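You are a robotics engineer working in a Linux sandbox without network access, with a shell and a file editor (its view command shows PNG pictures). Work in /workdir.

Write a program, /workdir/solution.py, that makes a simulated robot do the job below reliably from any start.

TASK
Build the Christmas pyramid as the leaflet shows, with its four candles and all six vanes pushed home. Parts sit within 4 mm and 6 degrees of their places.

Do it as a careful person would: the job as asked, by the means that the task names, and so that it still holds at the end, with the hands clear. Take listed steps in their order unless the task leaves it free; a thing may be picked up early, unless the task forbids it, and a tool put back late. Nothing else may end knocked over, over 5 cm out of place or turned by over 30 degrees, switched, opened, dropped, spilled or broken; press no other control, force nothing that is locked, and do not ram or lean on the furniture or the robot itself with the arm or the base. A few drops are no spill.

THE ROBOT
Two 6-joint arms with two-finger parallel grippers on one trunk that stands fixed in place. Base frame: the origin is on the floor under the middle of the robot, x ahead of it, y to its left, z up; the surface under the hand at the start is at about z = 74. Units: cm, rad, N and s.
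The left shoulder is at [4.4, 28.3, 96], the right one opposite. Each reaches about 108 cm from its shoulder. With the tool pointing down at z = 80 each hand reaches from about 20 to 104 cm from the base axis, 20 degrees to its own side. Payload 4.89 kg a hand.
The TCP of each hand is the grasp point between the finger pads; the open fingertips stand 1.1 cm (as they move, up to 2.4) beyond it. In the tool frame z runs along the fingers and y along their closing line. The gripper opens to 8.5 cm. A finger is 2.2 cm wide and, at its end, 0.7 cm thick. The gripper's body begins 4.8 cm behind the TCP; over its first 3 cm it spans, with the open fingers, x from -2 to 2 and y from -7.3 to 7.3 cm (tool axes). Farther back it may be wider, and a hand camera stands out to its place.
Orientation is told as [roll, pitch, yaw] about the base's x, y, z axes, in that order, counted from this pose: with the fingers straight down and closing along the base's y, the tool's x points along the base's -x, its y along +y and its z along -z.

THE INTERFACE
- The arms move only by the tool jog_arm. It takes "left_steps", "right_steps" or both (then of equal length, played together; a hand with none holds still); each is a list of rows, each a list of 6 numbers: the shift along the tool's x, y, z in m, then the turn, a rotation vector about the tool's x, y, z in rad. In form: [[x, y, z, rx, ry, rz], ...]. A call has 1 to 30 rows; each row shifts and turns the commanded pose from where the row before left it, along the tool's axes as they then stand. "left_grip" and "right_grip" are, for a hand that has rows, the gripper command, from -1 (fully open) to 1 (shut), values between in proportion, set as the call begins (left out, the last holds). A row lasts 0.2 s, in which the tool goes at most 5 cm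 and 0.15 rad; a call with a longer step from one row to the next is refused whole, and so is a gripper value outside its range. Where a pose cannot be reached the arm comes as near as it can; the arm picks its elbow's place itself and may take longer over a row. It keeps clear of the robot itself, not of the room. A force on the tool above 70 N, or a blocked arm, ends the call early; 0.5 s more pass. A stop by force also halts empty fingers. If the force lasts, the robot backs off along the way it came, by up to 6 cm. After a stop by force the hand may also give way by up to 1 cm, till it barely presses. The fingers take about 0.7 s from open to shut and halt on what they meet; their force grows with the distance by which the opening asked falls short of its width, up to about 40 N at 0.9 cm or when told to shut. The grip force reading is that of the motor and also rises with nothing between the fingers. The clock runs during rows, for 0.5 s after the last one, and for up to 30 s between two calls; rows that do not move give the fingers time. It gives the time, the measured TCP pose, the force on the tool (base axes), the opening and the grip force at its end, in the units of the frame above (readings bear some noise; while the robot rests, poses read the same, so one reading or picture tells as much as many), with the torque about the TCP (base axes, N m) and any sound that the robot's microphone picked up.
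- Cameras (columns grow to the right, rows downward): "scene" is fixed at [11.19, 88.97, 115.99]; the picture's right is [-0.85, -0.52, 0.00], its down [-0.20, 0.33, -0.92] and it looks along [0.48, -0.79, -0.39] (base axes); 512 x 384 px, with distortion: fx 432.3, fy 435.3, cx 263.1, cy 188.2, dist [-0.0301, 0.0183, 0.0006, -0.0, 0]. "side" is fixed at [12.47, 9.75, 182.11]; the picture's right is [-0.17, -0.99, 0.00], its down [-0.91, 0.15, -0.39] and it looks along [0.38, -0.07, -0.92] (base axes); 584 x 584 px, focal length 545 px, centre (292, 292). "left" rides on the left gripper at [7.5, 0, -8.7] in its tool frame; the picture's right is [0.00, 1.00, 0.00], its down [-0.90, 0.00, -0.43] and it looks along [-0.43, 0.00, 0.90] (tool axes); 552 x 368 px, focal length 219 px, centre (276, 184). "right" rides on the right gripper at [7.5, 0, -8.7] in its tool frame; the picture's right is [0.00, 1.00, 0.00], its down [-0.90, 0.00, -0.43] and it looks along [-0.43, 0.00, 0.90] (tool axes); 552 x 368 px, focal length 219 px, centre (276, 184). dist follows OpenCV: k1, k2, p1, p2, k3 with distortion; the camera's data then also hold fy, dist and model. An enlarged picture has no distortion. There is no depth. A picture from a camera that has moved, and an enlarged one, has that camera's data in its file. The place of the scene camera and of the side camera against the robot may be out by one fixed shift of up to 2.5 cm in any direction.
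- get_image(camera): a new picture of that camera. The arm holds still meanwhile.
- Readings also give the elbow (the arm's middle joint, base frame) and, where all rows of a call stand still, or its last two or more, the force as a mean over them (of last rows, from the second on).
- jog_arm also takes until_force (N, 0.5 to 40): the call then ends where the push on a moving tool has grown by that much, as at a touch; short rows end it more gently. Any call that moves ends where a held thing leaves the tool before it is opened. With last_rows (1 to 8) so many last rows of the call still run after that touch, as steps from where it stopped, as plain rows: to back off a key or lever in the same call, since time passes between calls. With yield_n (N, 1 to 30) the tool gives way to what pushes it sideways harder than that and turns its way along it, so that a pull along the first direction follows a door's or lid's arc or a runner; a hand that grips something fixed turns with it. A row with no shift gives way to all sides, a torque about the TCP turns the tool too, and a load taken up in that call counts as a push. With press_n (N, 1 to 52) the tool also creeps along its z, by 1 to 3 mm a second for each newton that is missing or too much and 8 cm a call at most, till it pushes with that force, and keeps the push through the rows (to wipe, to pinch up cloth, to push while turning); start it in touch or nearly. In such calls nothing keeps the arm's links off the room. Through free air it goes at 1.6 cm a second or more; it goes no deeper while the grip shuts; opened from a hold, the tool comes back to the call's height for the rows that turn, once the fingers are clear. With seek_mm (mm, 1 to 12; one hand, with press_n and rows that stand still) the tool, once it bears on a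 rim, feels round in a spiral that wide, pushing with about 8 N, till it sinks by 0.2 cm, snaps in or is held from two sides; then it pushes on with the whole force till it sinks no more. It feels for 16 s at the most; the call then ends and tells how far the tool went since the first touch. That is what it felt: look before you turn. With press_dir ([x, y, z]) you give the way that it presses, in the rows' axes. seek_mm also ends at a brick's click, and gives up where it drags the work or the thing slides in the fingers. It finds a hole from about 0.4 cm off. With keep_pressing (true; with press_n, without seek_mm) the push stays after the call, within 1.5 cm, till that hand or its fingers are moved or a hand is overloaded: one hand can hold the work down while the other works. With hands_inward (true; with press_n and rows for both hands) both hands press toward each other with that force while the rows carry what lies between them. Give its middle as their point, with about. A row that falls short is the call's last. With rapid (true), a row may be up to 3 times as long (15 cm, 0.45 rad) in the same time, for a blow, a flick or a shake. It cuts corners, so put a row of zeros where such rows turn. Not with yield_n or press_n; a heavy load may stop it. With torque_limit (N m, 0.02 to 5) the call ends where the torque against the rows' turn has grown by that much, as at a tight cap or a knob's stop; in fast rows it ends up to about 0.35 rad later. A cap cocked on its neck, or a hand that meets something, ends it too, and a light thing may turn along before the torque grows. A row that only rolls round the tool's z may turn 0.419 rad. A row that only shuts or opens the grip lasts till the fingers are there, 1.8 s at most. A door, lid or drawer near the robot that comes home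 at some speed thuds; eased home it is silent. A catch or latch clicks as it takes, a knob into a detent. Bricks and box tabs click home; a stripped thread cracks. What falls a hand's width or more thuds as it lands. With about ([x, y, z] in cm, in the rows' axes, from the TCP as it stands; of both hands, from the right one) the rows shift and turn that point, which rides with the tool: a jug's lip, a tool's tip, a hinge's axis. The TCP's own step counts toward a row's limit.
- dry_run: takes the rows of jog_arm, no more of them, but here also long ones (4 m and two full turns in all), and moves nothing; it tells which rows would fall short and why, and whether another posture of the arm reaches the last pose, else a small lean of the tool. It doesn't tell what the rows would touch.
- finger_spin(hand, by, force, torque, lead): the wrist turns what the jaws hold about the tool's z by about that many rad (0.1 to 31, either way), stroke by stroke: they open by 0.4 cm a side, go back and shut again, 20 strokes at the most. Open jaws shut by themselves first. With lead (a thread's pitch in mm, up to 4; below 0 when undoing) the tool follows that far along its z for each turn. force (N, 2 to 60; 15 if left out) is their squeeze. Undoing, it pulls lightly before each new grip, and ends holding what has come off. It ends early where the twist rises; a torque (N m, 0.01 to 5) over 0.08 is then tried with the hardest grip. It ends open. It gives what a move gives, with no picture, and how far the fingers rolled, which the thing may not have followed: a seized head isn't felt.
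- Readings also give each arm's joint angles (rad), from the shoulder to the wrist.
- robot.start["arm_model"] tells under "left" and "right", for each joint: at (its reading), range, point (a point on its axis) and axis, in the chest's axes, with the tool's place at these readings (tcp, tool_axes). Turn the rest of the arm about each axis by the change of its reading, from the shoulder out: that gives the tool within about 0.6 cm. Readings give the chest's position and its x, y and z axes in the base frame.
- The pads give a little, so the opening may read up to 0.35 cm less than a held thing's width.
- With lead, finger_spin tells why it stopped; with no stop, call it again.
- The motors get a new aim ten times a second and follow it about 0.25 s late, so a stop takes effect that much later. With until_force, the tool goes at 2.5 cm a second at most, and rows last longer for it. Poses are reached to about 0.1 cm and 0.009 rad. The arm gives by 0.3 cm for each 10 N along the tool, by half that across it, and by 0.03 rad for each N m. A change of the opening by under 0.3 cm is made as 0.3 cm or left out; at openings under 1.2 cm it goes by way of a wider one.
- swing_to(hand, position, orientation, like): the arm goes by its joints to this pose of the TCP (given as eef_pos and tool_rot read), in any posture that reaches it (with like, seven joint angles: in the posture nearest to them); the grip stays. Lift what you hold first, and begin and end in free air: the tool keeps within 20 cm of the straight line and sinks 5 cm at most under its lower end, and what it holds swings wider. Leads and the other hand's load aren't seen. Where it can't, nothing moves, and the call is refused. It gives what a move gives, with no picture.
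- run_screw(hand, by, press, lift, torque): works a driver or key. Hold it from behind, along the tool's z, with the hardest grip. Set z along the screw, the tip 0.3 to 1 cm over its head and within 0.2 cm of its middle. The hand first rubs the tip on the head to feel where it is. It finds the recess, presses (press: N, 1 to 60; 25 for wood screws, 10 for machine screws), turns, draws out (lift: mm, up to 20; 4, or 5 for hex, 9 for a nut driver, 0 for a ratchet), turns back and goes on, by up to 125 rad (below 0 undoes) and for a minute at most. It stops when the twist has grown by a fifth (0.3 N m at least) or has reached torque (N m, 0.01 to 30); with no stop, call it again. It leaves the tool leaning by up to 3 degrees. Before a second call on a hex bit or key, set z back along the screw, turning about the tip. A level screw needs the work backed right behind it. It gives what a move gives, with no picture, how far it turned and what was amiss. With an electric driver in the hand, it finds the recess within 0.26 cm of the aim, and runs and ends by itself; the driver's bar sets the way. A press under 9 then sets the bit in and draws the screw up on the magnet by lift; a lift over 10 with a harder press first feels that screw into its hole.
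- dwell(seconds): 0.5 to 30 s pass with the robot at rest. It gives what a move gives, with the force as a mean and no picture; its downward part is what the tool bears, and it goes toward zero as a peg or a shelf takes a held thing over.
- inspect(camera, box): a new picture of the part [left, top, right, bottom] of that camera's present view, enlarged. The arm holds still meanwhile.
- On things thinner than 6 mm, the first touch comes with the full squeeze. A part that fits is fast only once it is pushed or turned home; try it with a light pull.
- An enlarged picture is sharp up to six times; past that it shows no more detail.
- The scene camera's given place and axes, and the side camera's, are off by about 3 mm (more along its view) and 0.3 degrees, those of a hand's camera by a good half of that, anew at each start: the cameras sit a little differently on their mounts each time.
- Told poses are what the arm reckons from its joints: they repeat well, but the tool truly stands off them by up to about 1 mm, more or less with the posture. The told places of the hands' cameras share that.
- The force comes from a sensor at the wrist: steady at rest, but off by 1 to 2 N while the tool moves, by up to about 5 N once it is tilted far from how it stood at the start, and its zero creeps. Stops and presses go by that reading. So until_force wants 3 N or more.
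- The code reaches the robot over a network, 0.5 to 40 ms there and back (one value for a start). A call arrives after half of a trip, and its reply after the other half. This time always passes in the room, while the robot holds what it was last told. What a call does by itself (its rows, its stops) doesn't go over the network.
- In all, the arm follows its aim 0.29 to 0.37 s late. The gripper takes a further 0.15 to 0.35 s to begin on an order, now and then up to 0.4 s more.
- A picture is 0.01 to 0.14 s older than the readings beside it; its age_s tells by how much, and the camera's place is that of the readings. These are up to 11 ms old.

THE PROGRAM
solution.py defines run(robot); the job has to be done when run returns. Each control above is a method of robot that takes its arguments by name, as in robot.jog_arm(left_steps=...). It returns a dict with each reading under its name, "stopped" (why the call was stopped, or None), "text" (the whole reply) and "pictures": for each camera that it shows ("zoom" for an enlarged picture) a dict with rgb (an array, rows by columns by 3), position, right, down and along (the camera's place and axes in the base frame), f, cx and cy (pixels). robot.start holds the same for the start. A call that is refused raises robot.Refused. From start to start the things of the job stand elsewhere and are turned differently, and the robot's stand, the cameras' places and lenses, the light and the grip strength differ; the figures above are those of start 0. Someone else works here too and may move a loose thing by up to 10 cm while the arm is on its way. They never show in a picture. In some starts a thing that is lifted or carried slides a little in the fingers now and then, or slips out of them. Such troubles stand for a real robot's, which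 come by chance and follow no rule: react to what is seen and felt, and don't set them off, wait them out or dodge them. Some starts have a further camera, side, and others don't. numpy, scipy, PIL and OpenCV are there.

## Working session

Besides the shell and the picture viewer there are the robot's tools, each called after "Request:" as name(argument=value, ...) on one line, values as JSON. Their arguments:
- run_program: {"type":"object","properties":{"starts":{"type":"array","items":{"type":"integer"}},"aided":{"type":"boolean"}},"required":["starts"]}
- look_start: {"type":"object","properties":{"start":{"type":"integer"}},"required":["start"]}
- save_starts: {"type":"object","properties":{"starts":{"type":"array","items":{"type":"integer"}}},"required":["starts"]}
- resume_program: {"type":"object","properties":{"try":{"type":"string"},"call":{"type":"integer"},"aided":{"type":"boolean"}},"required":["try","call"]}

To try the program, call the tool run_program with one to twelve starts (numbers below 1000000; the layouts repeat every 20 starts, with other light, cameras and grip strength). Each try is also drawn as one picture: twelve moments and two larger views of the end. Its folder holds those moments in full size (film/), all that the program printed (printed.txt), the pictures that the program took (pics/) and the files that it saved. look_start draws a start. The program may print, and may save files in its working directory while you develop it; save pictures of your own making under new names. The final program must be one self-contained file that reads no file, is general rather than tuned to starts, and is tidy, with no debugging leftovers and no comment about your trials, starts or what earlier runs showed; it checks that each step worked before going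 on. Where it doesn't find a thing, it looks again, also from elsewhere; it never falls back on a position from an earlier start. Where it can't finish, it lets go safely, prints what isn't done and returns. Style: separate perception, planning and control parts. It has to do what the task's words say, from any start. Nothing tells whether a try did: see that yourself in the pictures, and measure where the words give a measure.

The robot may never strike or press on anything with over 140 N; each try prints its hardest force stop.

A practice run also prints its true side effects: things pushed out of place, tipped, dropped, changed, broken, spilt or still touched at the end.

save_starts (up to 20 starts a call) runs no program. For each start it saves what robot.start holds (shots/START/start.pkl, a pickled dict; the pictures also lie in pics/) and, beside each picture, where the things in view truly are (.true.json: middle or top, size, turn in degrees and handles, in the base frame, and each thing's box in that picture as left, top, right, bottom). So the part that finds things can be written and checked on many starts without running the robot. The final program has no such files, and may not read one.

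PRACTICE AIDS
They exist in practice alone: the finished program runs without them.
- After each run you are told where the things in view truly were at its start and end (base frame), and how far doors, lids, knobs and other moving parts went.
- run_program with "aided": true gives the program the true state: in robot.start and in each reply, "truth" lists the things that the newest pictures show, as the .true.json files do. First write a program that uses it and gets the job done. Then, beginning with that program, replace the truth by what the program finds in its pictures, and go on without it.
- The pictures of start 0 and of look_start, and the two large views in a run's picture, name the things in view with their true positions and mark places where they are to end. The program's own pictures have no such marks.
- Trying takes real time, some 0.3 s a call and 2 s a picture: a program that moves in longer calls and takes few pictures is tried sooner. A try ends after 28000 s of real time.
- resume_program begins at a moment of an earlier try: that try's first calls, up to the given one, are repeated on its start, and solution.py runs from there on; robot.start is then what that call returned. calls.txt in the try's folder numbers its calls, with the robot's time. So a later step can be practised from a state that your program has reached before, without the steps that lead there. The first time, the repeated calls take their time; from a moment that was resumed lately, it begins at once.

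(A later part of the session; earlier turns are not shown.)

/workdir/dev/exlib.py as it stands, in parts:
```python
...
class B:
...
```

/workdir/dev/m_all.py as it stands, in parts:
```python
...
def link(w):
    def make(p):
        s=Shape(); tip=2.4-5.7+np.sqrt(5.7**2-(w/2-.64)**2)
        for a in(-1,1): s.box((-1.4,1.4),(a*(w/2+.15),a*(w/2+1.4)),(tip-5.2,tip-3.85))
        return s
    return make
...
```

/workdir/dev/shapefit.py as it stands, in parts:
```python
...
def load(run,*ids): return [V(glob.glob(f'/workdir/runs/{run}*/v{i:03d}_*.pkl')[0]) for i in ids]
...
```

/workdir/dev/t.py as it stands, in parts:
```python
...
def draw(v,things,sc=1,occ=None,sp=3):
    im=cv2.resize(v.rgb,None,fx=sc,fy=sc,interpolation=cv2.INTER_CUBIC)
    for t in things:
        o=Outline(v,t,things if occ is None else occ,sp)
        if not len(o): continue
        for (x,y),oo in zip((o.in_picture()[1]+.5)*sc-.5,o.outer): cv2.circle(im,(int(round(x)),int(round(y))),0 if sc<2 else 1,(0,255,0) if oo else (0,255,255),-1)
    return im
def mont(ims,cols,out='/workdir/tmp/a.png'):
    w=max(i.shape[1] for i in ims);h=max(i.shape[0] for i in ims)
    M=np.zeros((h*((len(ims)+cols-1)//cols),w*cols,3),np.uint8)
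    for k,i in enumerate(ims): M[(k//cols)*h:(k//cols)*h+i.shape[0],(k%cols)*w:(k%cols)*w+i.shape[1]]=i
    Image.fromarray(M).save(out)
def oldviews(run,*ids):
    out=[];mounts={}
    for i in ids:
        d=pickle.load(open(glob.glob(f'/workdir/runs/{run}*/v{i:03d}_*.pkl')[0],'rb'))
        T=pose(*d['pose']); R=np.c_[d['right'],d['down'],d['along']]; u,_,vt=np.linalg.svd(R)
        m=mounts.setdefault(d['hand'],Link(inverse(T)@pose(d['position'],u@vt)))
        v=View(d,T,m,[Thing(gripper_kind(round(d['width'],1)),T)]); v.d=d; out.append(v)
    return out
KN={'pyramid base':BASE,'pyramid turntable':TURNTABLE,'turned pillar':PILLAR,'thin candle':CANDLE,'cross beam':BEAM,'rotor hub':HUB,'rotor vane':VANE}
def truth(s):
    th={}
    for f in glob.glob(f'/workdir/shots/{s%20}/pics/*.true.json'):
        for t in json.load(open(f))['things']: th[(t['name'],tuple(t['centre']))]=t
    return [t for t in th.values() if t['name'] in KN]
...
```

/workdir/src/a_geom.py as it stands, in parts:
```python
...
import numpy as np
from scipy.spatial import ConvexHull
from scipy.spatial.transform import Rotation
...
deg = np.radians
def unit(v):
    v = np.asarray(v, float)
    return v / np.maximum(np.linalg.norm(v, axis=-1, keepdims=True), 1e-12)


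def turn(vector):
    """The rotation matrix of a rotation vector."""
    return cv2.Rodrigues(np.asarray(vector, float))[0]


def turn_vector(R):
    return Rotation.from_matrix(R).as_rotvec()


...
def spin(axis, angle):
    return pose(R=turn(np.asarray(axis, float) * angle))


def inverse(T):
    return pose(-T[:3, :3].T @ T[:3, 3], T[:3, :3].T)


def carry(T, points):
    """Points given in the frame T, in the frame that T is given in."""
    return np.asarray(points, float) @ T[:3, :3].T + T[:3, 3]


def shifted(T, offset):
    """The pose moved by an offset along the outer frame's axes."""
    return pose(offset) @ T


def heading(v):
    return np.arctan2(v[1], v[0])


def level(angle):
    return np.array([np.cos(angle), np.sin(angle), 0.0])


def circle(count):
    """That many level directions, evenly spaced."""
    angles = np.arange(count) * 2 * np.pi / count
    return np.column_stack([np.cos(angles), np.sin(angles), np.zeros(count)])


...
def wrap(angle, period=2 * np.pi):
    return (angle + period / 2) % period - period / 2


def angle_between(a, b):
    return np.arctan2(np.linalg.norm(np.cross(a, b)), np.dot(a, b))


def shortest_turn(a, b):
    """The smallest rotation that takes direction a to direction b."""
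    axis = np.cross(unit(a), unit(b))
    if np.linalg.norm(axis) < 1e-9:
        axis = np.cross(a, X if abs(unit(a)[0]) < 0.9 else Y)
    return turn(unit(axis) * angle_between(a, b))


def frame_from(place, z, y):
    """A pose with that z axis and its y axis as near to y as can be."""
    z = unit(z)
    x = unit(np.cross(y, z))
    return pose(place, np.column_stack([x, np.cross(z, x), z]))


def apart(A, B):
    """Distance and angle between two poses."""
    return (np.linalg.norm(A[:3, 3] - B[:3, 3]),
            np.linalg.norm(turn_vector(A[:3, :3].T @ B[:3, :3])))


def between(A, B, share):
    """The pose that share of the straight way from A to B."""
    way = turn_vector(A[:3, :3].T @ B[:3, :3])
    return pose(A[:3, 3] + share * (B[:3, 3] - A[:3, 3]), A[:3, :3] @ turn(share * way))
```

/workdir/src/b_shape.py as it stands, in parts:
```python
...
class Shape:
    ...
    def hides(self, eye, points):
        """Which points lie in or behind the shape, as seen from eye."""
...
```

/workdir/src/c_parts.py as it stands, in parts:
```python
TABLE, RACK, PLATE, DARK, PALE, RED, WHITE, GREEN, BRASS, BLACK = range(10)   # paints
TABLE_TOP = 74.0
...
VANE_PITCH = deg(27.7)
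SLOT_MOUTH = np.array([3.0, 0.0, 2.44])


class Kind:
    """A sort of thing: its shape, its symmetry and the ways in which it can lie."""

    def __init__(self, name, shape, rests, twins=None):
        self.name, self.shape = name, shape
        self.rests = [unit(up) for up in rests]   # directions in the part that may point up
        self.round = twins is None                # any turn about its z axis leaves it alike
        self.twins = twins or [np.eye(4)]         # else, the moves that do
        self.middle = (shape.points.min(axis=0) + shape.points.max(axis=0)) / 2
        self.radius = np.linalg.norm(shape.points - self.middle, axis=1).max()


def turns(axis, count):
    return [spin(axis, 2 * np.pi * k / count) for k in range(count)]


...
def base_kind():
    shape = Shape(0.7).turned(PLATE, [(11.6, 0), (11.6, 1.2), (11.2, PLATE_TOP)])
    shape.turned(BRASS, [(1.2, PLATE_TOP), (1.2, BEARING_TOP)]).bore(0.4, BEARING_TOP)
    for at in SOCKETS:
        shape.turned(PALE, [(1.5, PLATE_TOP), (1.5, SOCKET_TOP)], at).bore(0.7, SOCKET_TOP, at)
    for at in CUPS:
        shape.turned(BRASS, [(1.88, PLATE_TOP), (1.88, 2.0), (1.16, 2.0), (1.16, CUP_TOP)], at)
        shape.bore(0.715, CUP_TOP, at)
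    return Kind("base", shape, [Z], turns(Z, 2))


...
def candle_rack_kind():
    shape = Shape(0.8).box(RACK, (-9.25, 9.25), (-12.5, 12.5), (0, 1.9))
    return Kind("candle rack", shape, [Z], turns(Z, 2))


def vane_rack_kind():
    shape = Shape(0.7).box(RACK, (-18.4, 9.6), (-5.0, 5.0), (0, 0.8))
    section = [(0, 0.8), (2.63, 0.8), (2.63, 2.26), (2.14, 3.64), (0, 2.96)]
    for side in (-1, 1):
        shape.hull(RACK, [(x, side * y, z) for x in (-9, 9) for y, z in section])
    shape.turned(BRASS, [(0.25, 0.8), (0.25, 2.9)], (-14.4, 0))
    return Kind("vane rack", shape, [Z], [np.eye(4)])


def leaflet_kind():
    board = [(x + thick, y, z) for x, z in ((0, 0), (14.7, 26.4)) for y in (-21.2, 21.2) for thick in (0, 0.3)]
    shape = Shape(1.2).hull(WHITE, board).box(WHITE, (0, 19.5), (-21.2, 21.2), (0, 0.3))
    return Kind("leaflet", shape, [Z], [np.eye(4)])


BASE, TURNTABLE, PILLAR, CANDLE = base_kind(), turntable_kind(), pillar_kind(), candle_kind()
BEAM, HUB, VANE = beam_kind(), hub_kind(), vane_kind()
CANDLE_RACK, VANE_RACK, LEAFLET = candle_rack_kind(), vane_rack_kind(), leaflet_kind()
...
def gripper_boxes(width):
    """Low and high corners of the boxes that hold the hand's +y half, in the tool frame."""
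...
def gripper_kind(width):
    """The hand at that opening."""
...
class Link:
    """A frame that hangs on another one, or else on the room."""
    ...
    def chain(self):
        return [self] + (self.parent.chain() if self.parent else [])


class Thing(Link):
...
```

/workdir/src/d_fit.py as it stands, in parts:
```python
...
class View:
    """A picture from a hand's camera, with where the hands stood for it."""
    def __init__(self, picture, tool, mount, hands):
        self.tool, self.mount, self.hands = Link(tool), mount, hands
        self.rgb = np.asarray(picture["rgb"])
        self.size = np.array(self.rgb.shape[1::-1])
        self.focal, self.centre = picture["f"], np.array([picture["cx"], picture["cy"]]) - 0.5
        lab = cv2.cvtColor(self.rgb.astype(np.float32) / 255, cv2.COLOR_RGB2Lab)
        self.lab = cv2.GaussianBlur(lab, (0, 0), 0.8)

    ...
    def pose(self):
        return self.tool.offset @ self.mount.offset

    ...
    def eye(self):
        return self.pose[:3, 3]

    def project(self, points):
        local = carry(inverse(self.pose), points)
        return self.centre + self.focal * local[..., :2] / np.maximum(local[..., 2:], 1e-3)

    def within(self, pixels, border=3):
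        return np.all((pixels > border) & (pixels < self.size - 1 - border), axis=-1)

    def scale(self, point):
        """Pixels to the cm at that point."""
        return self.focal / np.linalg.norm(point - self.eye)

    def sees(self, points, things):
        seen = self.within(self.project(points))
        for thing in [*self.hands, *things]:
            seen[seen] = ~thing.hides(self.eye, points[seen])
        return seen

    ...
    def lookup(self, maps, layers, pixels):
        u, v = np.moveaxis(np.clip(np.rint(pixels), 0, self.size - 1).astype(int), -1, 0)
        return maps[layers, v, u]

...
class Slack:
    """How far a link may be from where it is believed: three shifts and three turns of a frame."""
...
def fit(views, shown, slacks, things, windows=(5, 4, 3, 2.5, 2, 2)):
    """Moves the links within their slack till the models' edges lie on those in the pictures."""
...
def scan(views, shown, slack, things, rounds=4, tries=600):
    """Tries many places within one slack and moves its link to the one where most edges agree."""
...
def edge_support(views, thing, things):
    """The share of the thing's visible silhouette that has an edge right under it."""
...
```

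```bash
cd /workdir; python - <<'E'
s=open('src/c_parts.py').read()
s=s.replace('''    def __init__(self, name, shape, rests, twins=None):
        self.name, self.shape = name, shape
        self.rests = [unit(up) for up in rests]   # directions in the part that may point up
''','''    def __init__(self, name, shape, rests, twins=None, floors=(0.0, 0.7, 1.9)):
        self.name, self.shape = name, shape
        self.rests = [unit(up) for up in rests]   # directions in the part that may point up
        self.floors = floors                      # heights over the table that it may lie at
''')
s=s.replace('Kind("base", shape, [Z], turns(Z, 2))','Kind("base", shape, [Z], turns(Z, 2), floors=[0])')
s=s.replace('Kind("candle rack", shape, [Z], turns(Z, 2))','Kind("candle rack", shape, [Z], turns(Z, 2), floors=[0])')
s=s.replace('Kind("vane rack", shape, [Z], [np.eye(4)])','Kind("vane rack", shape, [Z], [np.eye(4)], floors=[0])')
s=s.replace('Kind("leaflet", shape, [Z], [np.eye(4)])','Kind("leaflet", shape, [Z], [np.eye(4)], floors=[0])')
s=s.replace('''SLOT_MOUTH = np.array([3.0, 0.0, 2.44])
''','''SLOT_MOUTH = np.array([3.0, 0.0, 2.44])
RACK_SLOTS = [spin(Z, side) @ pose((x, 2.42, 2.87)) @ spin(Z, np.pi / 2) @ spin(Y, -deg(16.7))
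              for side in (0, np.pi) for x in (-7.2, 0, 7.2)]
''')
open('src/c_parts.py','w').write(s)
E
cat > src/e_find.py <<'E'


# ======================================================================================
# Perception: finding things by their colours
# ======================================================================================

# Each paint's log(R/G), log(G/B) and log brightness against the table's, then their spreads.
PAINTS = np.array([
    (0.00, 0.00, 0.00, 0.035, 0.035, 0.35),    # TABLE
    (0.21, 0.23, 0.10, 0.035, 0.045, 0.40),    # RACK
    (0.49, 0.39, -0.14, 0.045, 0.06, 0.25),    # PLATE
    (0.44, 0.32, -0.45, 0.075, 0.08, 0.28),    # DARK
    (0.34, 0.48, 0.20, 0.050, 0.09, 0.35),     # PALE
    (1.10, 0.17, -0.30, 0.330, 0.11, 0.40),    # RED
    (0.12, 0.12, 0.45, 0.045, 0.045, 0.35),    # WHITE
    (-0.28, 0.50, -0.45, 0.120, 0.14, 0.35),   # GREEN
    (0.45, 0.92, -0.30, 0.120, 0.28, 0.45),    # BRASS
    (0.15, 0.15, -0.85, 0.080, 0.08, 0.28),    # BLACK
], np.float32)
CELL = 0.5
WORK_AREA = np.array([(12.0, -72.0), (105.0, 78.0)])


def tones(view):
    r, g, b = np.moveaxis(np.log(cv2.GaussianBlur(view.rgb.astype(np.float32), (0, 0), 0.9) + 8), 2, 0)
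    return np.dstack([r - g, g - b, (r + g + b) / 3])


def table_tone(views):
    """The commonest colour over the middle of the work area, as one camera shows it."""
    spots = np.array(list(itertools.product(np.arange(40, 80, 1.5), np.arange(-45, 55, 1.5), [TABLE_TOP])))
    found = np.vstack([view.lookup(tones(view)[None], 0, view.project(spots[view.sees(spots, [])])) for view in views])
    sample = found[::len(found) // 400 + 1]
    alike = np.linalg.norm(found[:, None, :2] - sample[:, :2], axis=2) < 0.04
    return np.median(found[alike[:, alike.sum(axis=0).argmax()]], axis=0)


def paint_chances(view):
    """For each paint, how likely each pixel shows it."""
    if view.chances is None:
        tone = tones(view) - view.mount.table_tone
        likely = np.array([(1 + np.sum(((tone - paint[:3]) / paint[3:]) ** 2, axis=2) / 8) ** -5 for paint in PAINTS])
        view.chances = likely / (likely.sum(axis=0) + 0.004)
    return view.chances


def colour_support(views, thing, things):
    """How much of the thing's visible surface has one of its own colours."""
    shape, hits = thing.kind.shape, []
    paints = np.unique(shape.paints)
    pick = np.flatnonzero(shape.paints != GREEN)[::len(shape.points) // 300 + 1]
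    points, normals = thing.points[pick], shape.normals[pick] @ thing.pose[:3, :3].T
    for view in views:
        facing = points[np.sum(unit(view.eye - points) * normals, axis=1) > 0.4]
        pixels = view.project(facing[view.sees(facing, {thing, *things})])
        hits.extend(view.lookup(paint_chances(view), paints[:, None], pixels).sum(axis=0))
    return np.sum(hits) / (len(hits) + 1)


def support(views, thing, things):
    """From 0 to 1, how well the pictures bear out that the thing is there."""
    return edge_support(views, thing, things) * min(1.0, colour_support(views, thing, things) / 0.6)


class Evidence:
    """What colour the views give to each cell of the space over the table."""

    def __init__(self, views, things):
        self.views, self.layers = views, {}
        self.size = tuple(int(n) for n in (WORK_AREA[1] - WORK_AREA[0]) / CELL)
        self.weights = [self._unexplained(view, things) for view in views]
        blue = np.uint8(self.layer(TABLE, 0) > 0.5)
        patches = cv2.findContours(cv2.morphologyEx(blue, cv2.MORPH_OPEN, np.ones((7, 7))),
                                   cv2.RETR_EXTERNAL, cv2.CHAIN_APPROX_SIMPLE)[0]
        self.on_table = np.zeros_like(blue)
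        if patches:
            cv2.fillConvexPoly(self.on_table, cv2.convexHull(np.vstack(patches)), 1)
        self.on_table = cv2.dilate(self.on_table, np.ones((9, 9)))

    @staticmethod
    def _unexplained(view, things):
        """For each paint, the pixels that no known thing of that paint accounts for; then those not behind a hand."""
        free = np.ones((len(PAINTS) + 1, *view.size[::-1]), np.uint8)
        for thing in [*things, *view.hands]:
            points, paints = thing.points, thing.kind.shape.paints
            depth = (points - view.eye) @ view.pose[:3, 2]
            pixels = view.project(points)
            keep = (depth > 3) & view.within(pixels, -20)
            radii = np.ceil(0.6 * thing.kind.shape.grain * view.focal / depth[keep]).astype(int)
            for pixel, radius, paint in zip(np.rint(pixels[keep]).astype(int).tolist(), radii.tolist(), paints[keep]):
                cv2.circle(free[-1 if paint == BLACK else paint], pixel, radius, 0, -1)
        return free

    def layer(self, paint, storey):
        """The mean chance of a paint over the views, in one level slice of cells."""
        if (paint, storey) not in self.layers:
            total, count = 0, 0
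            for view, free in zip(self.views, self.weights):
                corner = (*WORK_AREA[0], TABLE_TOP + storey * CELL)
                lens = np.array([[view.focal, 0, view.centre[0]], [0, view.focal, view.centre[1]], [0, 0, 1]])
                to_pixels = lens @ view.pose[:3, :3].T @ np.column_stack([CELL * X, CELL * Y, corner - view.eye])
                both = np.dstack([paint_chances(view)[paint] * free[paint] * free[-1], free[-1]])
                both = cv2.warpPerspective(both, to_pixels, self.size, flags=cv2.INTER_LINEAR | cv2.WARP_INVERSE_MAP)
                total, count = total + both[..., 0], count + both[..., 1]
            self.layers[paint, storey] = (total + 0.05) / (count + 0.25)
        return self.layers[paint, storey]

    def _scores(self, points, paints, weights):
        """The weighted evidence for some coloured points, shifted to every cell of the table."""
        columns, rows = self.size
        score = np.zeros((rows, columns), np.float32)
        for (i, j, storey), paint, weight in zip(np.rint(points / CELL).astype(int).tolist(), paints, weights):
            source = self.layer(paint, storey)[max(j, 0):rows + min(j, 0), max(i, 0):columns + min(i, 0)]
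            score[max(-j, 0):rows + min(-j, 0), max(-i, 0):columns + min(-i, 0)] += np.float32(weight) * source
        return score * self.on_table

    def candidates(self, kind, count):
        """The likeliest poses of a thing of that kind, best first."""
        found = []
        for up in kind.rests:
            points, paints, weights, lowest = template(kind, up)
            upright = up[2] > 0.999
            period = np.pi if upright and len(kind.twins) > 1 else 2 * np.pi
            steps = 1 if upright and (kind.round or len(kind.twins) > 4) else int(period * min(kind.radius, 12) / 1.1)
            for yaw, floor in itertools.product(np.arange(steps) * period / steps, kind.floors):
                T = pose((0, 0, floor - lowest)) @ spin(Z, yaw)
                score = self._scores(carry(T, points), paints, weights)
                for _ in range(min(count, 5)):
                    _, best, _, cell = cv2.minMaxLoc(score)
                    place = (*(WORK_AREA[0] + CELL * np.array(cell)), TABLE_TOP)
                    found.append((best, shifted(T, place) @ pose(R=shortest_turn(up, Z)) @ pose(-kind.middle)))
                    cv2.circle(score, cell, int(3 / CELL), 0, -1)
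        chosen = []
        for best, T in sorted(found, key=lambda item: -item[0]):
            if best > 0.15 and len(chosen) < count and all(pose_gap(kind, T, other) > 2.5 for other in chosen):
                chosen.append(T)
        return chosen


def template(kind, up):
    """Points in and round a thing that lies with that side up, about its middle, with their paints and weights."""
    shape, R = kind.shape, shortest_turn(up, Z)
    points, normals = (shape.points - kind.middle) @ R.T, shape.normals @ R.T
    lowest = points[:, 2].min()
    dice = np.random.default_rng(0)
    inside = dice.permutation(np.flatnonzero(normals[:, 2] > -0.5))
    share = np.bincount(shape.paints[inside])[shape.paints[inside]] ** -0.5
    inside = dice.choice(inside, 90, p=share / share.sum())
    beside = points + 1.2 * unit(normals * (1, 1, 0))
    clear = (np.abs(normals[:, 2]) < 0.8) & (cKDTree(points).query(beside)[0] > 0.9)
    outside = dice.choice(np.flatnonzero(clear), 50)
    return (np.vstack([points[inside] - 0.25 * normals[inside], beside[outside]]),
            shape.paints[np.r_[inside, outside]], np.r_[np.full(90, 1 / 90), np.full(50, -0.7 / 50)], lowest)


def pose_gap(kind, A, B):
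    """How far the points of a thing lie from each other in two poses, its symmetry aside."""
    points = kind.shape.points[::len(kind.shape.points) // 40]
    if kind.round:
        points = points * Z
    return min(np.linalg.norm(carry(A @ twin, points) - carry(B, points), axis=1).max() for twin in kind.twins)


def loose_slack(thing, shift, flat):
    """The slack of a thing that lies about: one that lies flat only slides and turns."""
    twist = min(shift / thing.kind.radius, 0.3)
    frame = pose(thing.middle)
    if flat:
        return Slack(thing, (shift, shift, 0.1), (0, 0, twist), frame)
    return Slack(thing, (shift, shift, 0.6 * shift), twist, frame)


def settle_on(views, thing, things, shift):
    """Fits a thing that is about that far from where it is believed; gives the pictures' support."""
    flat = len(thing.kind.floors) == 1
    slack = loose_slack(thing, shift, flat)
    scan(views, [thing], slack, things)
    fit(views, [thing], [slack], things)
    return support(views, thing, things)


def overlaps(thing, things):
    """Whether the thing would take up the room of another."""
    points = thing.points[::3]
    for other in things:
        if np.linalg.norm(other.middle - thing.middle) < other.kind.radius + thing.kind.radius:
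            if np.mean(cKDTree(other.points).query(points)[0] < 0.6) > (0.3 if other.kind is thing.kind else 0.7):
                return True
    return False


BORNE_OUT = 0.45


def search(views, kind, count, things, hints=()):
    """Up to that many things of a kind that the views show, besides the known things."""
    found = []

    def try_places(places):
        tried = [Thing(kind, T) for T in places]
        scores = [settle_on(views, thing, things + found, 0.6) for thing in tried]
        for k in np.argsort(scores)[::-1]:
            if scores[k] > BORNE_OUT and len(found) < count and not overlaps(tried[k], things + found):
                found.append(tried[k])

    try_places(hints)
    if len(found) < count:
        try_places(Evidence(views, things + found).candidates(kind, 2 * (count - len(found)) + 3))
    return found
E
sed -i 's/from scipy.spatial import ConvexHull/from scipy.spatial import ConvexHull, cKDTree/' src/a_geom.py
sed -i 's/        self.lab = cv2.GaussianBlur(lab, (0, 0), 0.8)/&\n        self.chances = None/' src/d_fit.py
cat > dev/t_search.py <<'E'
exec(open('/workdir/dev/t.py').read())
_s=settle_on
def settle_on(views,thing,things,shift):
    r=_s(views,thing,things,shift); LOG.append(round(float(r),2)); return r
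for s in map(int,sys.argv[1:]):
    run=f'007_start{s}/../007_start{s}'
    vs=oldviews(run,*range(1,9))
    for k in(0,4): vs[k].mount.table_tone=table_tone(vs[k:k+4])
    things=[]; tr=truth(s)
    for kind,n in((BASE,1),(CANDLE_RACK,1),(VANE_RACK,1),(TURNTABLE,1),(VANE,6),(BEAM,1),(CANDLE,4),(PILLAR,2),(HUB,1),(LEAFLET,1)):
        t=time.time(); LOG=[]
        hints=[r.pose@h for r in things if r.kind is VANE_RACK for h in RACK_SLOTS] if kind is VANE else []
        f=search(vs,kind,n,things,hints); things+=f
        err=[round(min([np.linalg.norm(x.middle-q['centre']) for q in tr if KN[q['name']] is kind],default=-1),2) for x in f]
        print(s,kind.name,len(f),'/',n,[float(e) for e in err],LOG,round(time.time()-t,1))
    mont([draw(vs[k],things) for k in(0,1,4,5)],2,f'/workdir/tmp/s{s}.png')
E
python dev/t_search.py 0 13
```

```text
0 base 1 / 1 [0.19] [0.77, 0.58, 0.77, 0.55, 0.4] 2.3
0 candle rack 1 / 1 [-1.0] [0.81, 0.82, 0.18, 0.14, 0.31] 0.6
0 vane rack 1 / 1 [-1.0] [0.66, 0.73, 0.49, 0.49, 0.5] 1.3
0 turntable 1 / 1 [0.11] [0.87, 0.29, 0.46, 0.13, 0.59] 2.3
0 vane 6 / 6 [0.29, 0.47, 0.44, 0.16, 0.11, 0.2] [0.74, 0.74, 0.78, 0.91, 0.85, 0.83] 0.5
0 beam 1 / 1 [0.15] [0.83, 0.55, 0.59, 0.77, 0.62] 1.3
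0 candle 4 / 4 [0.1, 0.06, 0.1, 0.06] [0.92, 0.85, 0.75, 0.92, 0.32, 0.37, 0.27, 0.25, 0.39, 0.0, 0.0] 1.1
0 pillar 2 / 2 [0.19, 0.13] [0.43, 0.77, 0.38, 0.71, 0.23, 0.25, 0.22] 1.2
0 hub 1 / 1 [0.18] [0.68, 0.56, 0.63, 0.66, 0.59] 1.4
0 leaflet 0 / 1 [] [0.11, 0.11, 0.1, 0.1, 0.08] 1.6
13 base 1 / 1 [0.39] [0.65, 0.53, 0.65, 0.52, 0.52] 1.7
13 candle rack 1 / 1 [-1.0] [0.75, 0.13, 0.35, 0.15, 0.75] 0.5
13 vane rack 1 / 1 [-1.0] [0.58, 0.39, 0.21, 0.4, 0.4] 1.2
13 turntable 1 / 1 [0.43] [0.78, 0.52, 0.5, 0.69, 0.66] 2.1
13 vane 6 / 6 [0.78, 0.34, 0.28, 0.52, 0.32, 0.47] [0.72, 0.75, 0.81, 0.73, 0.76, 0.79] 0.4
13 beam 1 / 1 [0.46] [0.7, 0.48, 0.46, 0.71, 0.47] 1.5
13 candle 4 / 4 [2.57, 0.09, 0.4, 0.38] [0.95, 0.84, 0.9, 0.75, 0.01, 0.9, 0.96, 0.04, 0.0, 0.07, 0.0] 0.9
13 pillar 2 / 2 [0.33, 0.38] [0.38, 0.71, 0.33, 0.62, 0.34, 0.37, 0.34] 1.3
13 hub 1 / 1 [0.32] [0.68, 0.51, 0.69, 0.46, 0.51] 1.5
13 leaflet 0 / 1 [] [0.05, 0.03, 0.03, 0.03, 0.05] 1.5
```

View /workdir/tmp/s13.png

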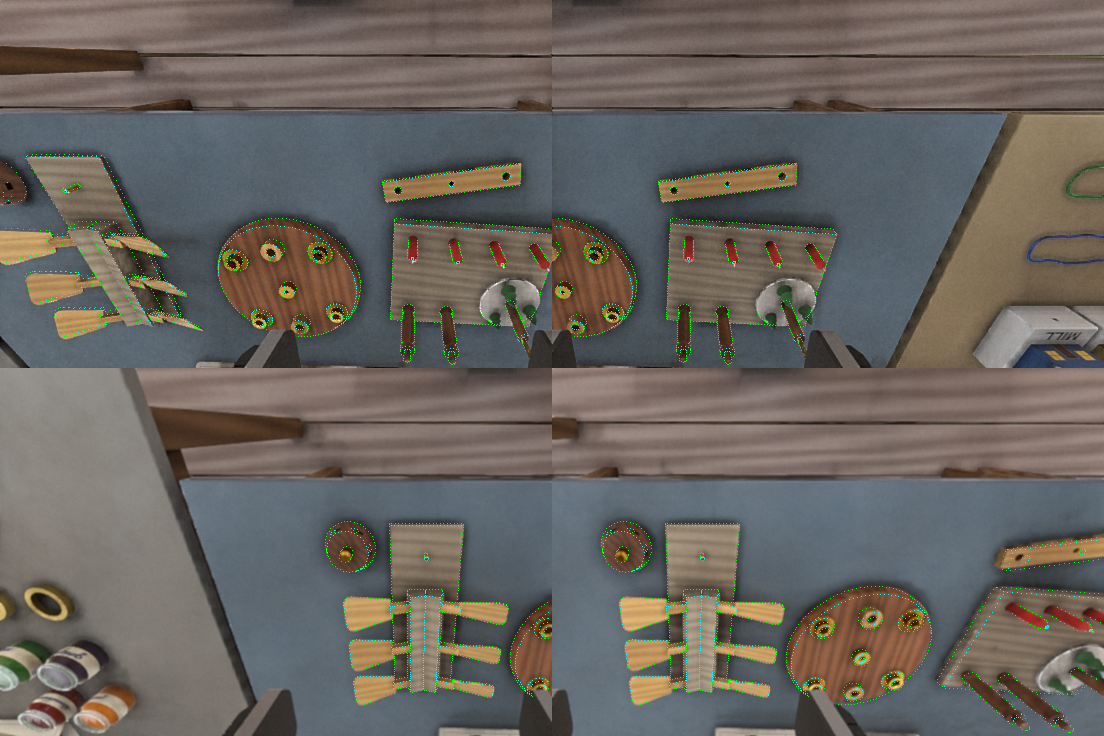

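```bash
cd /workdir; cat > src/f_plan.py <<'E'


# ======================================================================================
# Planning
# ======================================================================================

class Arm:
    """Inverse kinematics of one arm, elbow up; a right arm is worked out as its mirror image."""

    def __init__(self, model, chest):
        self.mirror = np.array([1, np.sign(model["point"][0][1]), 1])
        points = (np.array(model["point"]) + chest) * self.mirror
        across = unit(np.array(model["axis"][1]) * self.mirror) * self.mirror[1]
        self.foot = points[0]
        self.sideways = (points - self.foot) @ across
        flat = points - np.outer(self.sideways, across)
        self.upper, self.fore = np.linalg.norm(flat[3] - flat[1]), np.linalg.norm(flat[4] - flat[3])
        tcp, along = (np.array(model["tcp"]) + chest) * self.mirror, np.array(model["tool_axes"])[:, 2] * self.mirror
        self.hand = (tcp - points[5]) @ along
        self.wrist = np.linalg.norm(tcp - self.hand * along - points[5])
        self.limits = np.delete(np.array(model["range"]), 2, axis=0)

    def _wrist(self, place, z):
        """In the mirrored room: the wrist's centre, the arm's plane and the wrist's middle axis."""
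        centre = (place - self.hand * z) * self.mirror
        away = centre - self.foot
        swing = heading(away) - np.arcsin(np.clip(self.sideways[5] / np.hypot(*away[:2]), -1, 1))
        across = level(swing + np.pi / 2)
        return centre, swing, across, np.cross(z * self.mirror, across)

    def roll(self, T):
        """The last joint's angle."""
        axis, x = self._wrist(T[:3, 3], T[:3, 2])[3], T[:3, 0] * self.mirror
        return np.arctan2(np.cross(axis, x) @ (T[:3, 2] * self.mirror), -axis @ x)

    def rolled(self, T, angle):
        """The pose turned about its z axis till the last joint has that angle."""
        return T @ spin(Z, (self.roll(T) - angle) * self.mirror[1])

    def solve(self, T):
        """How far the joints keep from their limits, and balls (x, y, z, r) that hold the arm; None if out of reach."""
        centre, swing, across, axis = self._wrist(T[:3, 3], T[:3, 2])
        if np.hypot(*(centre - self.foot)[:2]) < abs(self.sideways[5]) + 3 or np.linalg.norm(axis) < 0.4:
            return None
        out, knuckle = level(swing), centre - self.wrist * unit(axis)
        ahead, up = (knuckle - self.foot) @ out, knuckle[2] - self.foot[2]
        cosine = (ahead ** 2 + up ** 2 - self.upper ** 2 - self.fore ** 2) / (2 * self.upper * self.fore)
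        if abs(cosine) > 0.985:
            return None
        elbow = np.arccos(cosine)
        lean = np.arctan2(ahead, up) - np.arctan2(self.fore * np.sin(elbow), self.upper + self.fore * cosine)
        bend = lean + elbow + wrap(np.pi / 2 - np.arctan2(axis @ out, axis[2]))
        joints = np.array([-swing, lean, elbow, bend, np.pi / 2, self.roll(T)])
        margin = np.minimum(joints - self.limits[:, 0], self.limits[:, 1] - joints).min()
        if margin < 0.04:
            return None
        top = self.foot + self.upper * (np.sin(lean) * out + np.cos(lean) * Z)
        corners = np.array([self.foot + self.sideways[1] * across, top + self.sideways[1] * across,
                            top + self.sideways[4] * across, knuckle + (self.sideways[4] - self.sideways[5]) * across,
                            knuckle, centre])
        balls = [(*(a + share * (b - a)), radius)
                 for a, b, radius, count in zip(corners, corners[1:], (6.0, 6.5, 5.0, 5.5, 5.5), (7, 2, 8, 2, 2))
                 for share in np.arange(1, count + 1) / count]
        return margin, np.array([(*corners[0], 7.0), *balls]) * (*self.mirror, 1)


TRUNK = np.array([(0, y, 96, 9.0) for y in range(-36, 37, 6)] + [(0, 0, z, 9.0) for z in (66, 74, 82, 90)])
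ROOMY = 4.0     # clearances are not told apart beyond this


class Space:
    """The room as one hand, with what it holds, has to keep clear of it."""

    def __init__(self, room, hand, ignore=(), other_pose=None):
        self.hand = hand
        other = room.other(hand)
        riding = [thing for thing in room.things if hand.link in thing.chain()]
        standing = [thing for thing in room.things if thing not in riding and thing not in ignore]
        other_pose = other.pose if other_pose is None else other_pose
        grown = carry(other_pose, gripper_kind(other.opening).shape.points)
        self.points = np.vstack([grown] + [thing.points for thing in standing])
        self.points = self.points[self.points[:, 2] > TABLE_TOP + 0.3]
        self.tree = cKDTree(self.points)
        self.balls = np.vstack([TRUNK, *(other.arm.solve(other_pose) or ())[1:]])
        self.load = np.vstack([np.zeros((0, 3))] + [carry(inverse(hand.pose), thing.points[::3]) for thing in riding])

    def gripper_clearance(self, T, width):
        boxes = gripper_boxes(width)
        local = (self.points - T[:3, 3]) @ T[:3, :3]
        local[:, 1] = np.abs(local[:, 1])
        local = local[np.all((local > (-7, -1, -23)) & (local < (12, 11, 5.5)), axis=1)]
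        corners = np.array([corner for low, high in boxes for corner in itertools.product(*zip(low, high))])
        lowest = np.min(corners @ T[2, :3] - np.abs(corners[:, 1] * T[2, 1]) - corners[:, 1] * T[2, 1])
        return min(ROOMY, box_distances(local, boxes).min(initial=ROOMY), T[2, 3] + lowest - TABLE_TOP)

    def arm_clearance(self, T):
        """Negative where the pose is out of reach."""
        solved = self.hand.arm.solve(T)
        if solved is None:
            return -ROOMY
        balls = solved[1]
        moving = balls[4:]
        gaps = [self.tree.query(moving[:, :3], distance_upper_bound=12)[0] - moving[:, 3],
                moving[:, 2] - moving[:, 3] - TABLE_TOP,
                np.linalg.norm(moving[:, None, :3] - self.balls[:, :3], axis=2) - moving[:, 3:] - self.balls[:, 3]]
        bodies = np.vstack([self.balls, balls[:9]])
        local = (bodies[:, :3] - T[:3, 3]) @ T[:3, :3]
        local[:, 1] = np.abs(local[:, 1])
        gaps.append(box_distances(local, gripper_boxes(OPEN)).min(axis=1) - bodies[:, 3])
        return min(ROOMY, *(gap.min() for gap in gaps))

    def load_clearance(self, T):
        points = carry(T, self.load)
        gaps = np.r_[self.tree.query(points, distance_upper_bound=ROOMY)[0], points[:, 2] - TABLE_TOP]
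        return gaps.min(initial=ROOMY)

    def clearance(self, T, width, laden=True):
        """The least gap round the hand; the arm counts as 1.5 cm bigger."""
        arm = self.arm_clearance(T) - 1.5
        if arm < 0:
            return arm
        return min(arm if arm < ROOMY - 1.5 else ROOMY, self.gripper_clearance(T, width),
                   self.load_clearance(T) if laden else ROOMY)


def box_distances(points, boxes):
    """Each point's distance from each box, negative inside."""
    beyond = np.maximum(boxes[:, 0] - points[:, None], points[:, None] - boxes[:, 1])
    return np.linalg.norm(np.maximum(beyond, 0), axis=2) + np.minimum(beyond.max(axis=2), 0)


def stretch(arm, A, B, step):
    """Poses from A to B, easing in and out, with the last joint turning evenly between its limits."""
    start, end = arm.roll(A), arm.roll(B)
    tilt = turn_vector(shortest_turn(A[:3, 2], B[:3, 2]))
    distance, angle = apart(A, B)
    direct = angle < 0.5 and abs(end - start) < 2.5

    def at(share):
        if direct:
            return between(A, B, share)
        T = pose(A[:3, 3] + share * (B[:3, 3] - A[:3, 3]), turn(share * tilt) @ A[:3, :3])
        return arm.rolled(T, start + share * (end - start))

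    fine = np.linspace(0, 1, 2 if direct else 13)
    gaps = np.array([apart(a, b) for a, b in itertools.pairwise(map(at, fine))])
    effort = np.r_[0, np.cumsum(np.maximum(gaps[:, 0] / step, gaps[:, 1] / min(0.125, 0.035 * step)) + 1e-6)]
    count = int(np.ceil(effort[-1] + (1 if effort[-1] > 1 else 0)))
    pace = np.minimum(1, np.minimum(np.arange(1, count + 1), np.arange(count, 0, -1)) / 2)
    return [at(share) for share in np.interp(np.cumsum(pace) / pace.sum() * effort[-1], effort, fine)]


def route(space, goal, width, step):
    """A free path of the hand to a pose, over things where need be; None if there is none."""
    hand = space.hand
    start, tight = hand.pose, min(space.clearance(T, width) for T in (hand.pose, goal))

    def free(A, B, margin):
        path = stretch(hand.arm, A, B, step) if max(apart(A, B)) > 1e-6 else []
        return path if all(space.clearance(T, width) >= margin for T in path) else None

    def raised(T, height):
        return shifted(T, Z * max(0, height - T[2, 3]))

    if apart(start, goal)[0] < 12:
        path = free(start, goal, min(tight - 0.2, 2.0))
        if path is not None:
            return path
    low = min(start[2, 3], goal[2, 3])
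    for margin, detour in itertools.product((2.5, 1.0), (False, True)):
        for height in low + np.array([0, 4, 8, 13, 19, 26, 34, 44]):
            corners = [raised(start, height), raised(goal, height)]
            if detour:
                middle = pose(np.array([*hand.home[:2, 3], max(height, hand.home[2, 3])]), hand.home[:3, :3])
                corners.insert(1, hand.arm.rolled(middle, np.mean([hand.arm.roll(T) for T in corners])))
            if min(space.clearance(T, width) for T in corners) < margin:
                continue
            legs = [(A, B, margin) for A, B in itertools.pairwise(corners)]
            path = []
            for leg in [(start, corners[0], min(tight - 0.3, 1.0)), *legs, (corners[-1], goal, min(tight - 0.3, 1.0))]:
                part = free(*leg)
                if part is None:
                    break
                path += part
            else:
                return path
    return None


def vantage(room, hand, spots, avoid=(), distance=26.0, elevations=(65, 48, 32), other_pose=None):
    """Poses of the hand, best first, from which its camera sees the spots from a new side."""
    space, other = Space(room, hand, other_pose=other_pose), room.other(hand)
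    target = spots.mean(axis=0)
    blockers = room.things + [Thing(gripper_kind(other.opening), other.pose if other_pose is None else other_pose)]
    poses = [hand.pose]
    for elevation, azimuth in itertools.product(deg(elevations), np.arange(0, 2 * np.pi, deg(20))):
        along = np.cos(elevation) * level(azimuth) - np.sin(elevation) * Z
        camera = frame_from(target - distance * along, along, np.cross(along, level(azimuth + np.pi / 2)))
        poses.append(camera @ inverse(hand.mount.offset))
    ranked = []
    for T in poses:
        camera = T @ hand.mount.offset
        eye, local = camera[:3, 3], carry(inverse(camera), target)
        if angle_between(local, Z) > deg(14) or local[2] > 1.3 * distance or space.clearance(T, OPEN) < 2.0:
            continue
        hidden = np.any([thing.hides(eye, spots) for thing in blockers], axis=0)
        fresh = min([np.linalg.norm(np.cross(unit(target - eye), unit(target - seen))) for seen in avoid], default=1)
        travel = apart(hand.pose, T)[0] / 200 + abs(hand.arm.roll(T) - hand.arm.roll(hand.pose)) / 25
        ranked.append((hidden.mean() + 1.5 * max(0, 0.85 - fresh) + travel + 0.1 * (T is not poses[0]), T))
    return [T for _, T in sorted(ranked, key=lambda item: item[0])]
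E
cat > src/g_control.py <<'E'


# ======================================================================================
# Control: the arms, the grippers and the cameras
# ======================================================================================

class Trouble(Exception):
    """A step did not work out."""


class Hand:
    def __init__(self, side, start):
        self.side, self.link = side, Link(np.eye(4))
        self.arm = Arm(start["arm_model"][side], np.array(start["chest position"]))
        self.home = pose((42, 33 * self.arm.mirror[1], 113), DOWNWARD)
        self.read(start)
        picture = start["pictures"][side]
        camera = frame_from(picture["position"], picture["along"], picture["down"])
        self.mount = Link(inverse(self.pose) @ camera)
        self.lens = View(picture, self.pose, self.mount, [])

    def read(self, reply):
        R = Rotation.from_euler("xyz", reply[f"{self.side}_tool_rot"]).as_matrix() @ DOWNWARD
        self.link.offset = pose(reply[f"{self.side}_eef_pos"], R)
        self.width = reply[f"{self.side}_gripper_width"]
        self.force = np.array(reply[f"{self.side}_ft_force"])

    @property
    def pose(self):
        return self.link.offset

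    @property
    def opening(self):
        return round(min(max(self.width, 0.0), OPEN), 1)


DOWNWARD = np.diag([-1.0, 1.0, -1.0])
EMPTY_STEP, LADEN_STEP = 4.6, 3.2     # cm in a row of 0.2 s


class Room:
    """The robot, and what is known of the things before it."""

    def __init__(self, robot):
        self.robot, self.things = robot, []
        self.hands = [Hand(side, robot.start) for side in ("left", "right")]

    def other(self, hand):
        return self.hands[hand is self.hands[0]]

    def held(self, hand):
        return next((thing for thing in self.things if thing.parent is hand.link), None)

    def call(self, control, **arguments):
        reply = getattr(self.robot, control)(**arguments)
        if "left_eef_pos" in reply:
            for hand in self.hands:
                hand.read(reply)
        return reply

    def play(self, paths, widths=None, **options):
        """Runs each hand through its poses; gives the reason if the robot stopped early."""
        length = max(map(len, paths.values()))
        rows = {}
        for hand, path in paths.items():
            poses = [hand.pose, *path]
            steps = [inverse(a) @ b for a, b in itertools.pairwise(poses + poses[-1:] * (length - len(path)))]
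            rows[hand] = [np.r_[step[:3, 3] / 100, turn_vector(step[:3, :3])].round(7).tolist() for step in steps]
        options.update({f"{hand.side}_grip": float(np.clip(1 - 2 * width / OPEN, -1, 1))
                        for hand, width in (widths or {}).items()})
        for first in range(0, length, 30):
            steps = {f"{hand.side}_steps": rows[hand][first:first + 30] for hand in paths}
            stopped = self.call("jog_arm", **steps, **options)["stopped"]
            if stopped:
                return stopped
        return None

    def grip(self, hand, width):
        self.play({hand: [hand.pose]}, {hand: width})

    def slide(self, hand, goal, step=1.0, width=None, **options):
        """Moves a hand straight to a pose."""
        return self.play({hand: stretch(hand.arm, hand.pose, goal, step)}, width and {hand: width}, **options)

    def travel(self, hand, goal, width=None, ignore=()):
        """Takes a hand to a pose through free air, sending the other one home if it is in the way."""
        for _ in range(2):
            step = LADEN_STEP if self.held(hand) else EMPTY_STEP
            path = route(Space(self, hand, ignore), goal, max(hand.opening, width or 0), step)
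            if path is not None:
                stopped = self.play({hand: path + [goal]}, width and {hand: width})
                if stopped or apart(hand.pose, goal)[0] > 1.0:
                    raise Trouble(f"the {hand.side} hand was held up on its way ({stopped})")
                return
            other = self.other(hand)
            if apart(other.pose, other.home)[0] < 2 or goal is hand.home:
                break
            self.travel(other, other.home)
        raise Trouble(f"the {hand.side} hand finds no free way")

    def trim(self, hand, goal, within=0.025):
        """Takes out what is left between a hand and its goal."""
        for _ in range(3):
            distance, angle = apart(hand.pose, goal)
            if distance < within and angle < 0.006:
                return
            self.play({hand: stretch(hand.arm, hand.pose, goal, 1.0) + [goal]})

    def picture(self, hand, box):
        picture = self.call("inspect", camera=hand.side, box=[int(edge) for edge in box])["pictures"]["zoom"]
        return View(picture, hand.pose, hand.mount, [Thing(gripper_kind(h.opening), h.pose) for h in self.hands])

    def look(self, hand, points, margin=1.0):
        """A picture by a hand's camera, enlarged to those points and a margin round them."""
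        lens = hand.lens
        lens.tool.offset = hand.pose
        pixels = np.clip(lens.project(points), 0, lens.size)
        low, high = pixels.min(axis=0), pixels.max(axis=0)
        share = np.clip(np.max((high - low + 2 * margin * lens.scale(points.mean(axis=0))) / lens.size), 1 / 6, 1)
        size = np.ceil(share * lens.size[1] / 2) * np.array([3, 2])
        corner = np.clip(np.rint((low + high - size) / 2), 0, lens.size - size)
        return self.picture(hand, [*corner, *(corner + size)])
E
python - <<'E'
exec(open('dev/t.py').read())
for s in (0,3):
  st=pickle.load(open(f'shots/{s}/start.pkl','rb'))
  for side in('left','right'):
    h=Hand(side,st); a=h.arm; print(a.sideways,a.upper,a.fore,a.hand,a.wrist)
    m,b=a.solve(h.pose); print(m,a.roll(h.pose),st[side+'_joint angles'],st[side+'_elbow'],b[9])
    T=a.rolled(h.pose@spin(X,.4),1.0); print(a.roll(T))
t=time.time()
for _ in range(100): a.solve(T)
print(time.time()-t)
print(h.mount.offset)
E
```

```text
[  0.    -13.802 -13.802  -0.704  -0.699 -13.404 -13.391] 42.502482163481226 39.19845627964978 24.227902 9.95505477655433
1.3637411994892228 0.11481510744157374 [0.115, 0.339, 0.0, 1.401, 1.74, 1.571, 0.115] [20.01, 39.7, 136.09] [ 20.026  39.669 136.061   6.5  ]
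0.9999999999999999
[  0.    -13.801 -13.801  -0.704  -0.696 -13.395 -13.399] 42.49642600329243 39.20037931341284 24.213136999999993 9.984600905736352
1.224610869010783 -0.20191158703270723 [-0.202, 0.209, 0.0, 1.637, 1.847, 1.571, -0.202] [14.8, -43.12, 137.61] [ 14.768 -43.094 137.574   6.5  ]
1.0000000000000002
[  0.    -13.802 -13.802  -0.699  -0.703 -13.402 -13.4  ] 42.49751821433756 39.19737725383736 24.202132000000002 9.99050228675894
1.2717335466941853 0.15655230596999475 [0.159, 0.337, 0.0, 1.592, 1.929, 1.571, 0.157] [19.79, 39.1, 136.09] [ 19.776  39.085 136.093   6.5  ]
0.9999999999999999
[  0.    -13.799 -13.799  -0.703  -0.697 -13.395 -13.383] 42.49863220142309 39.201282776955466 24.218691000000007 9.964129309495853
1.3754391581167882 -0.053990985699715915 [-0.052, 0.382, 0.0, 1.41, 1.792, 1.573, -0.054] [21.8, -42.08, 135.41] [ 21.845 -42.126 135.43    6.5  ]
1.0
0.015401601791381836
[[-0.001 -0.903 -0.43   7.48 ]
 [ 1.    -0.001  0.    -0.032]
 [-0.    -0.43   0.903 -8.72 ]
 [ 0.     0.     0.     1.   ]]
```

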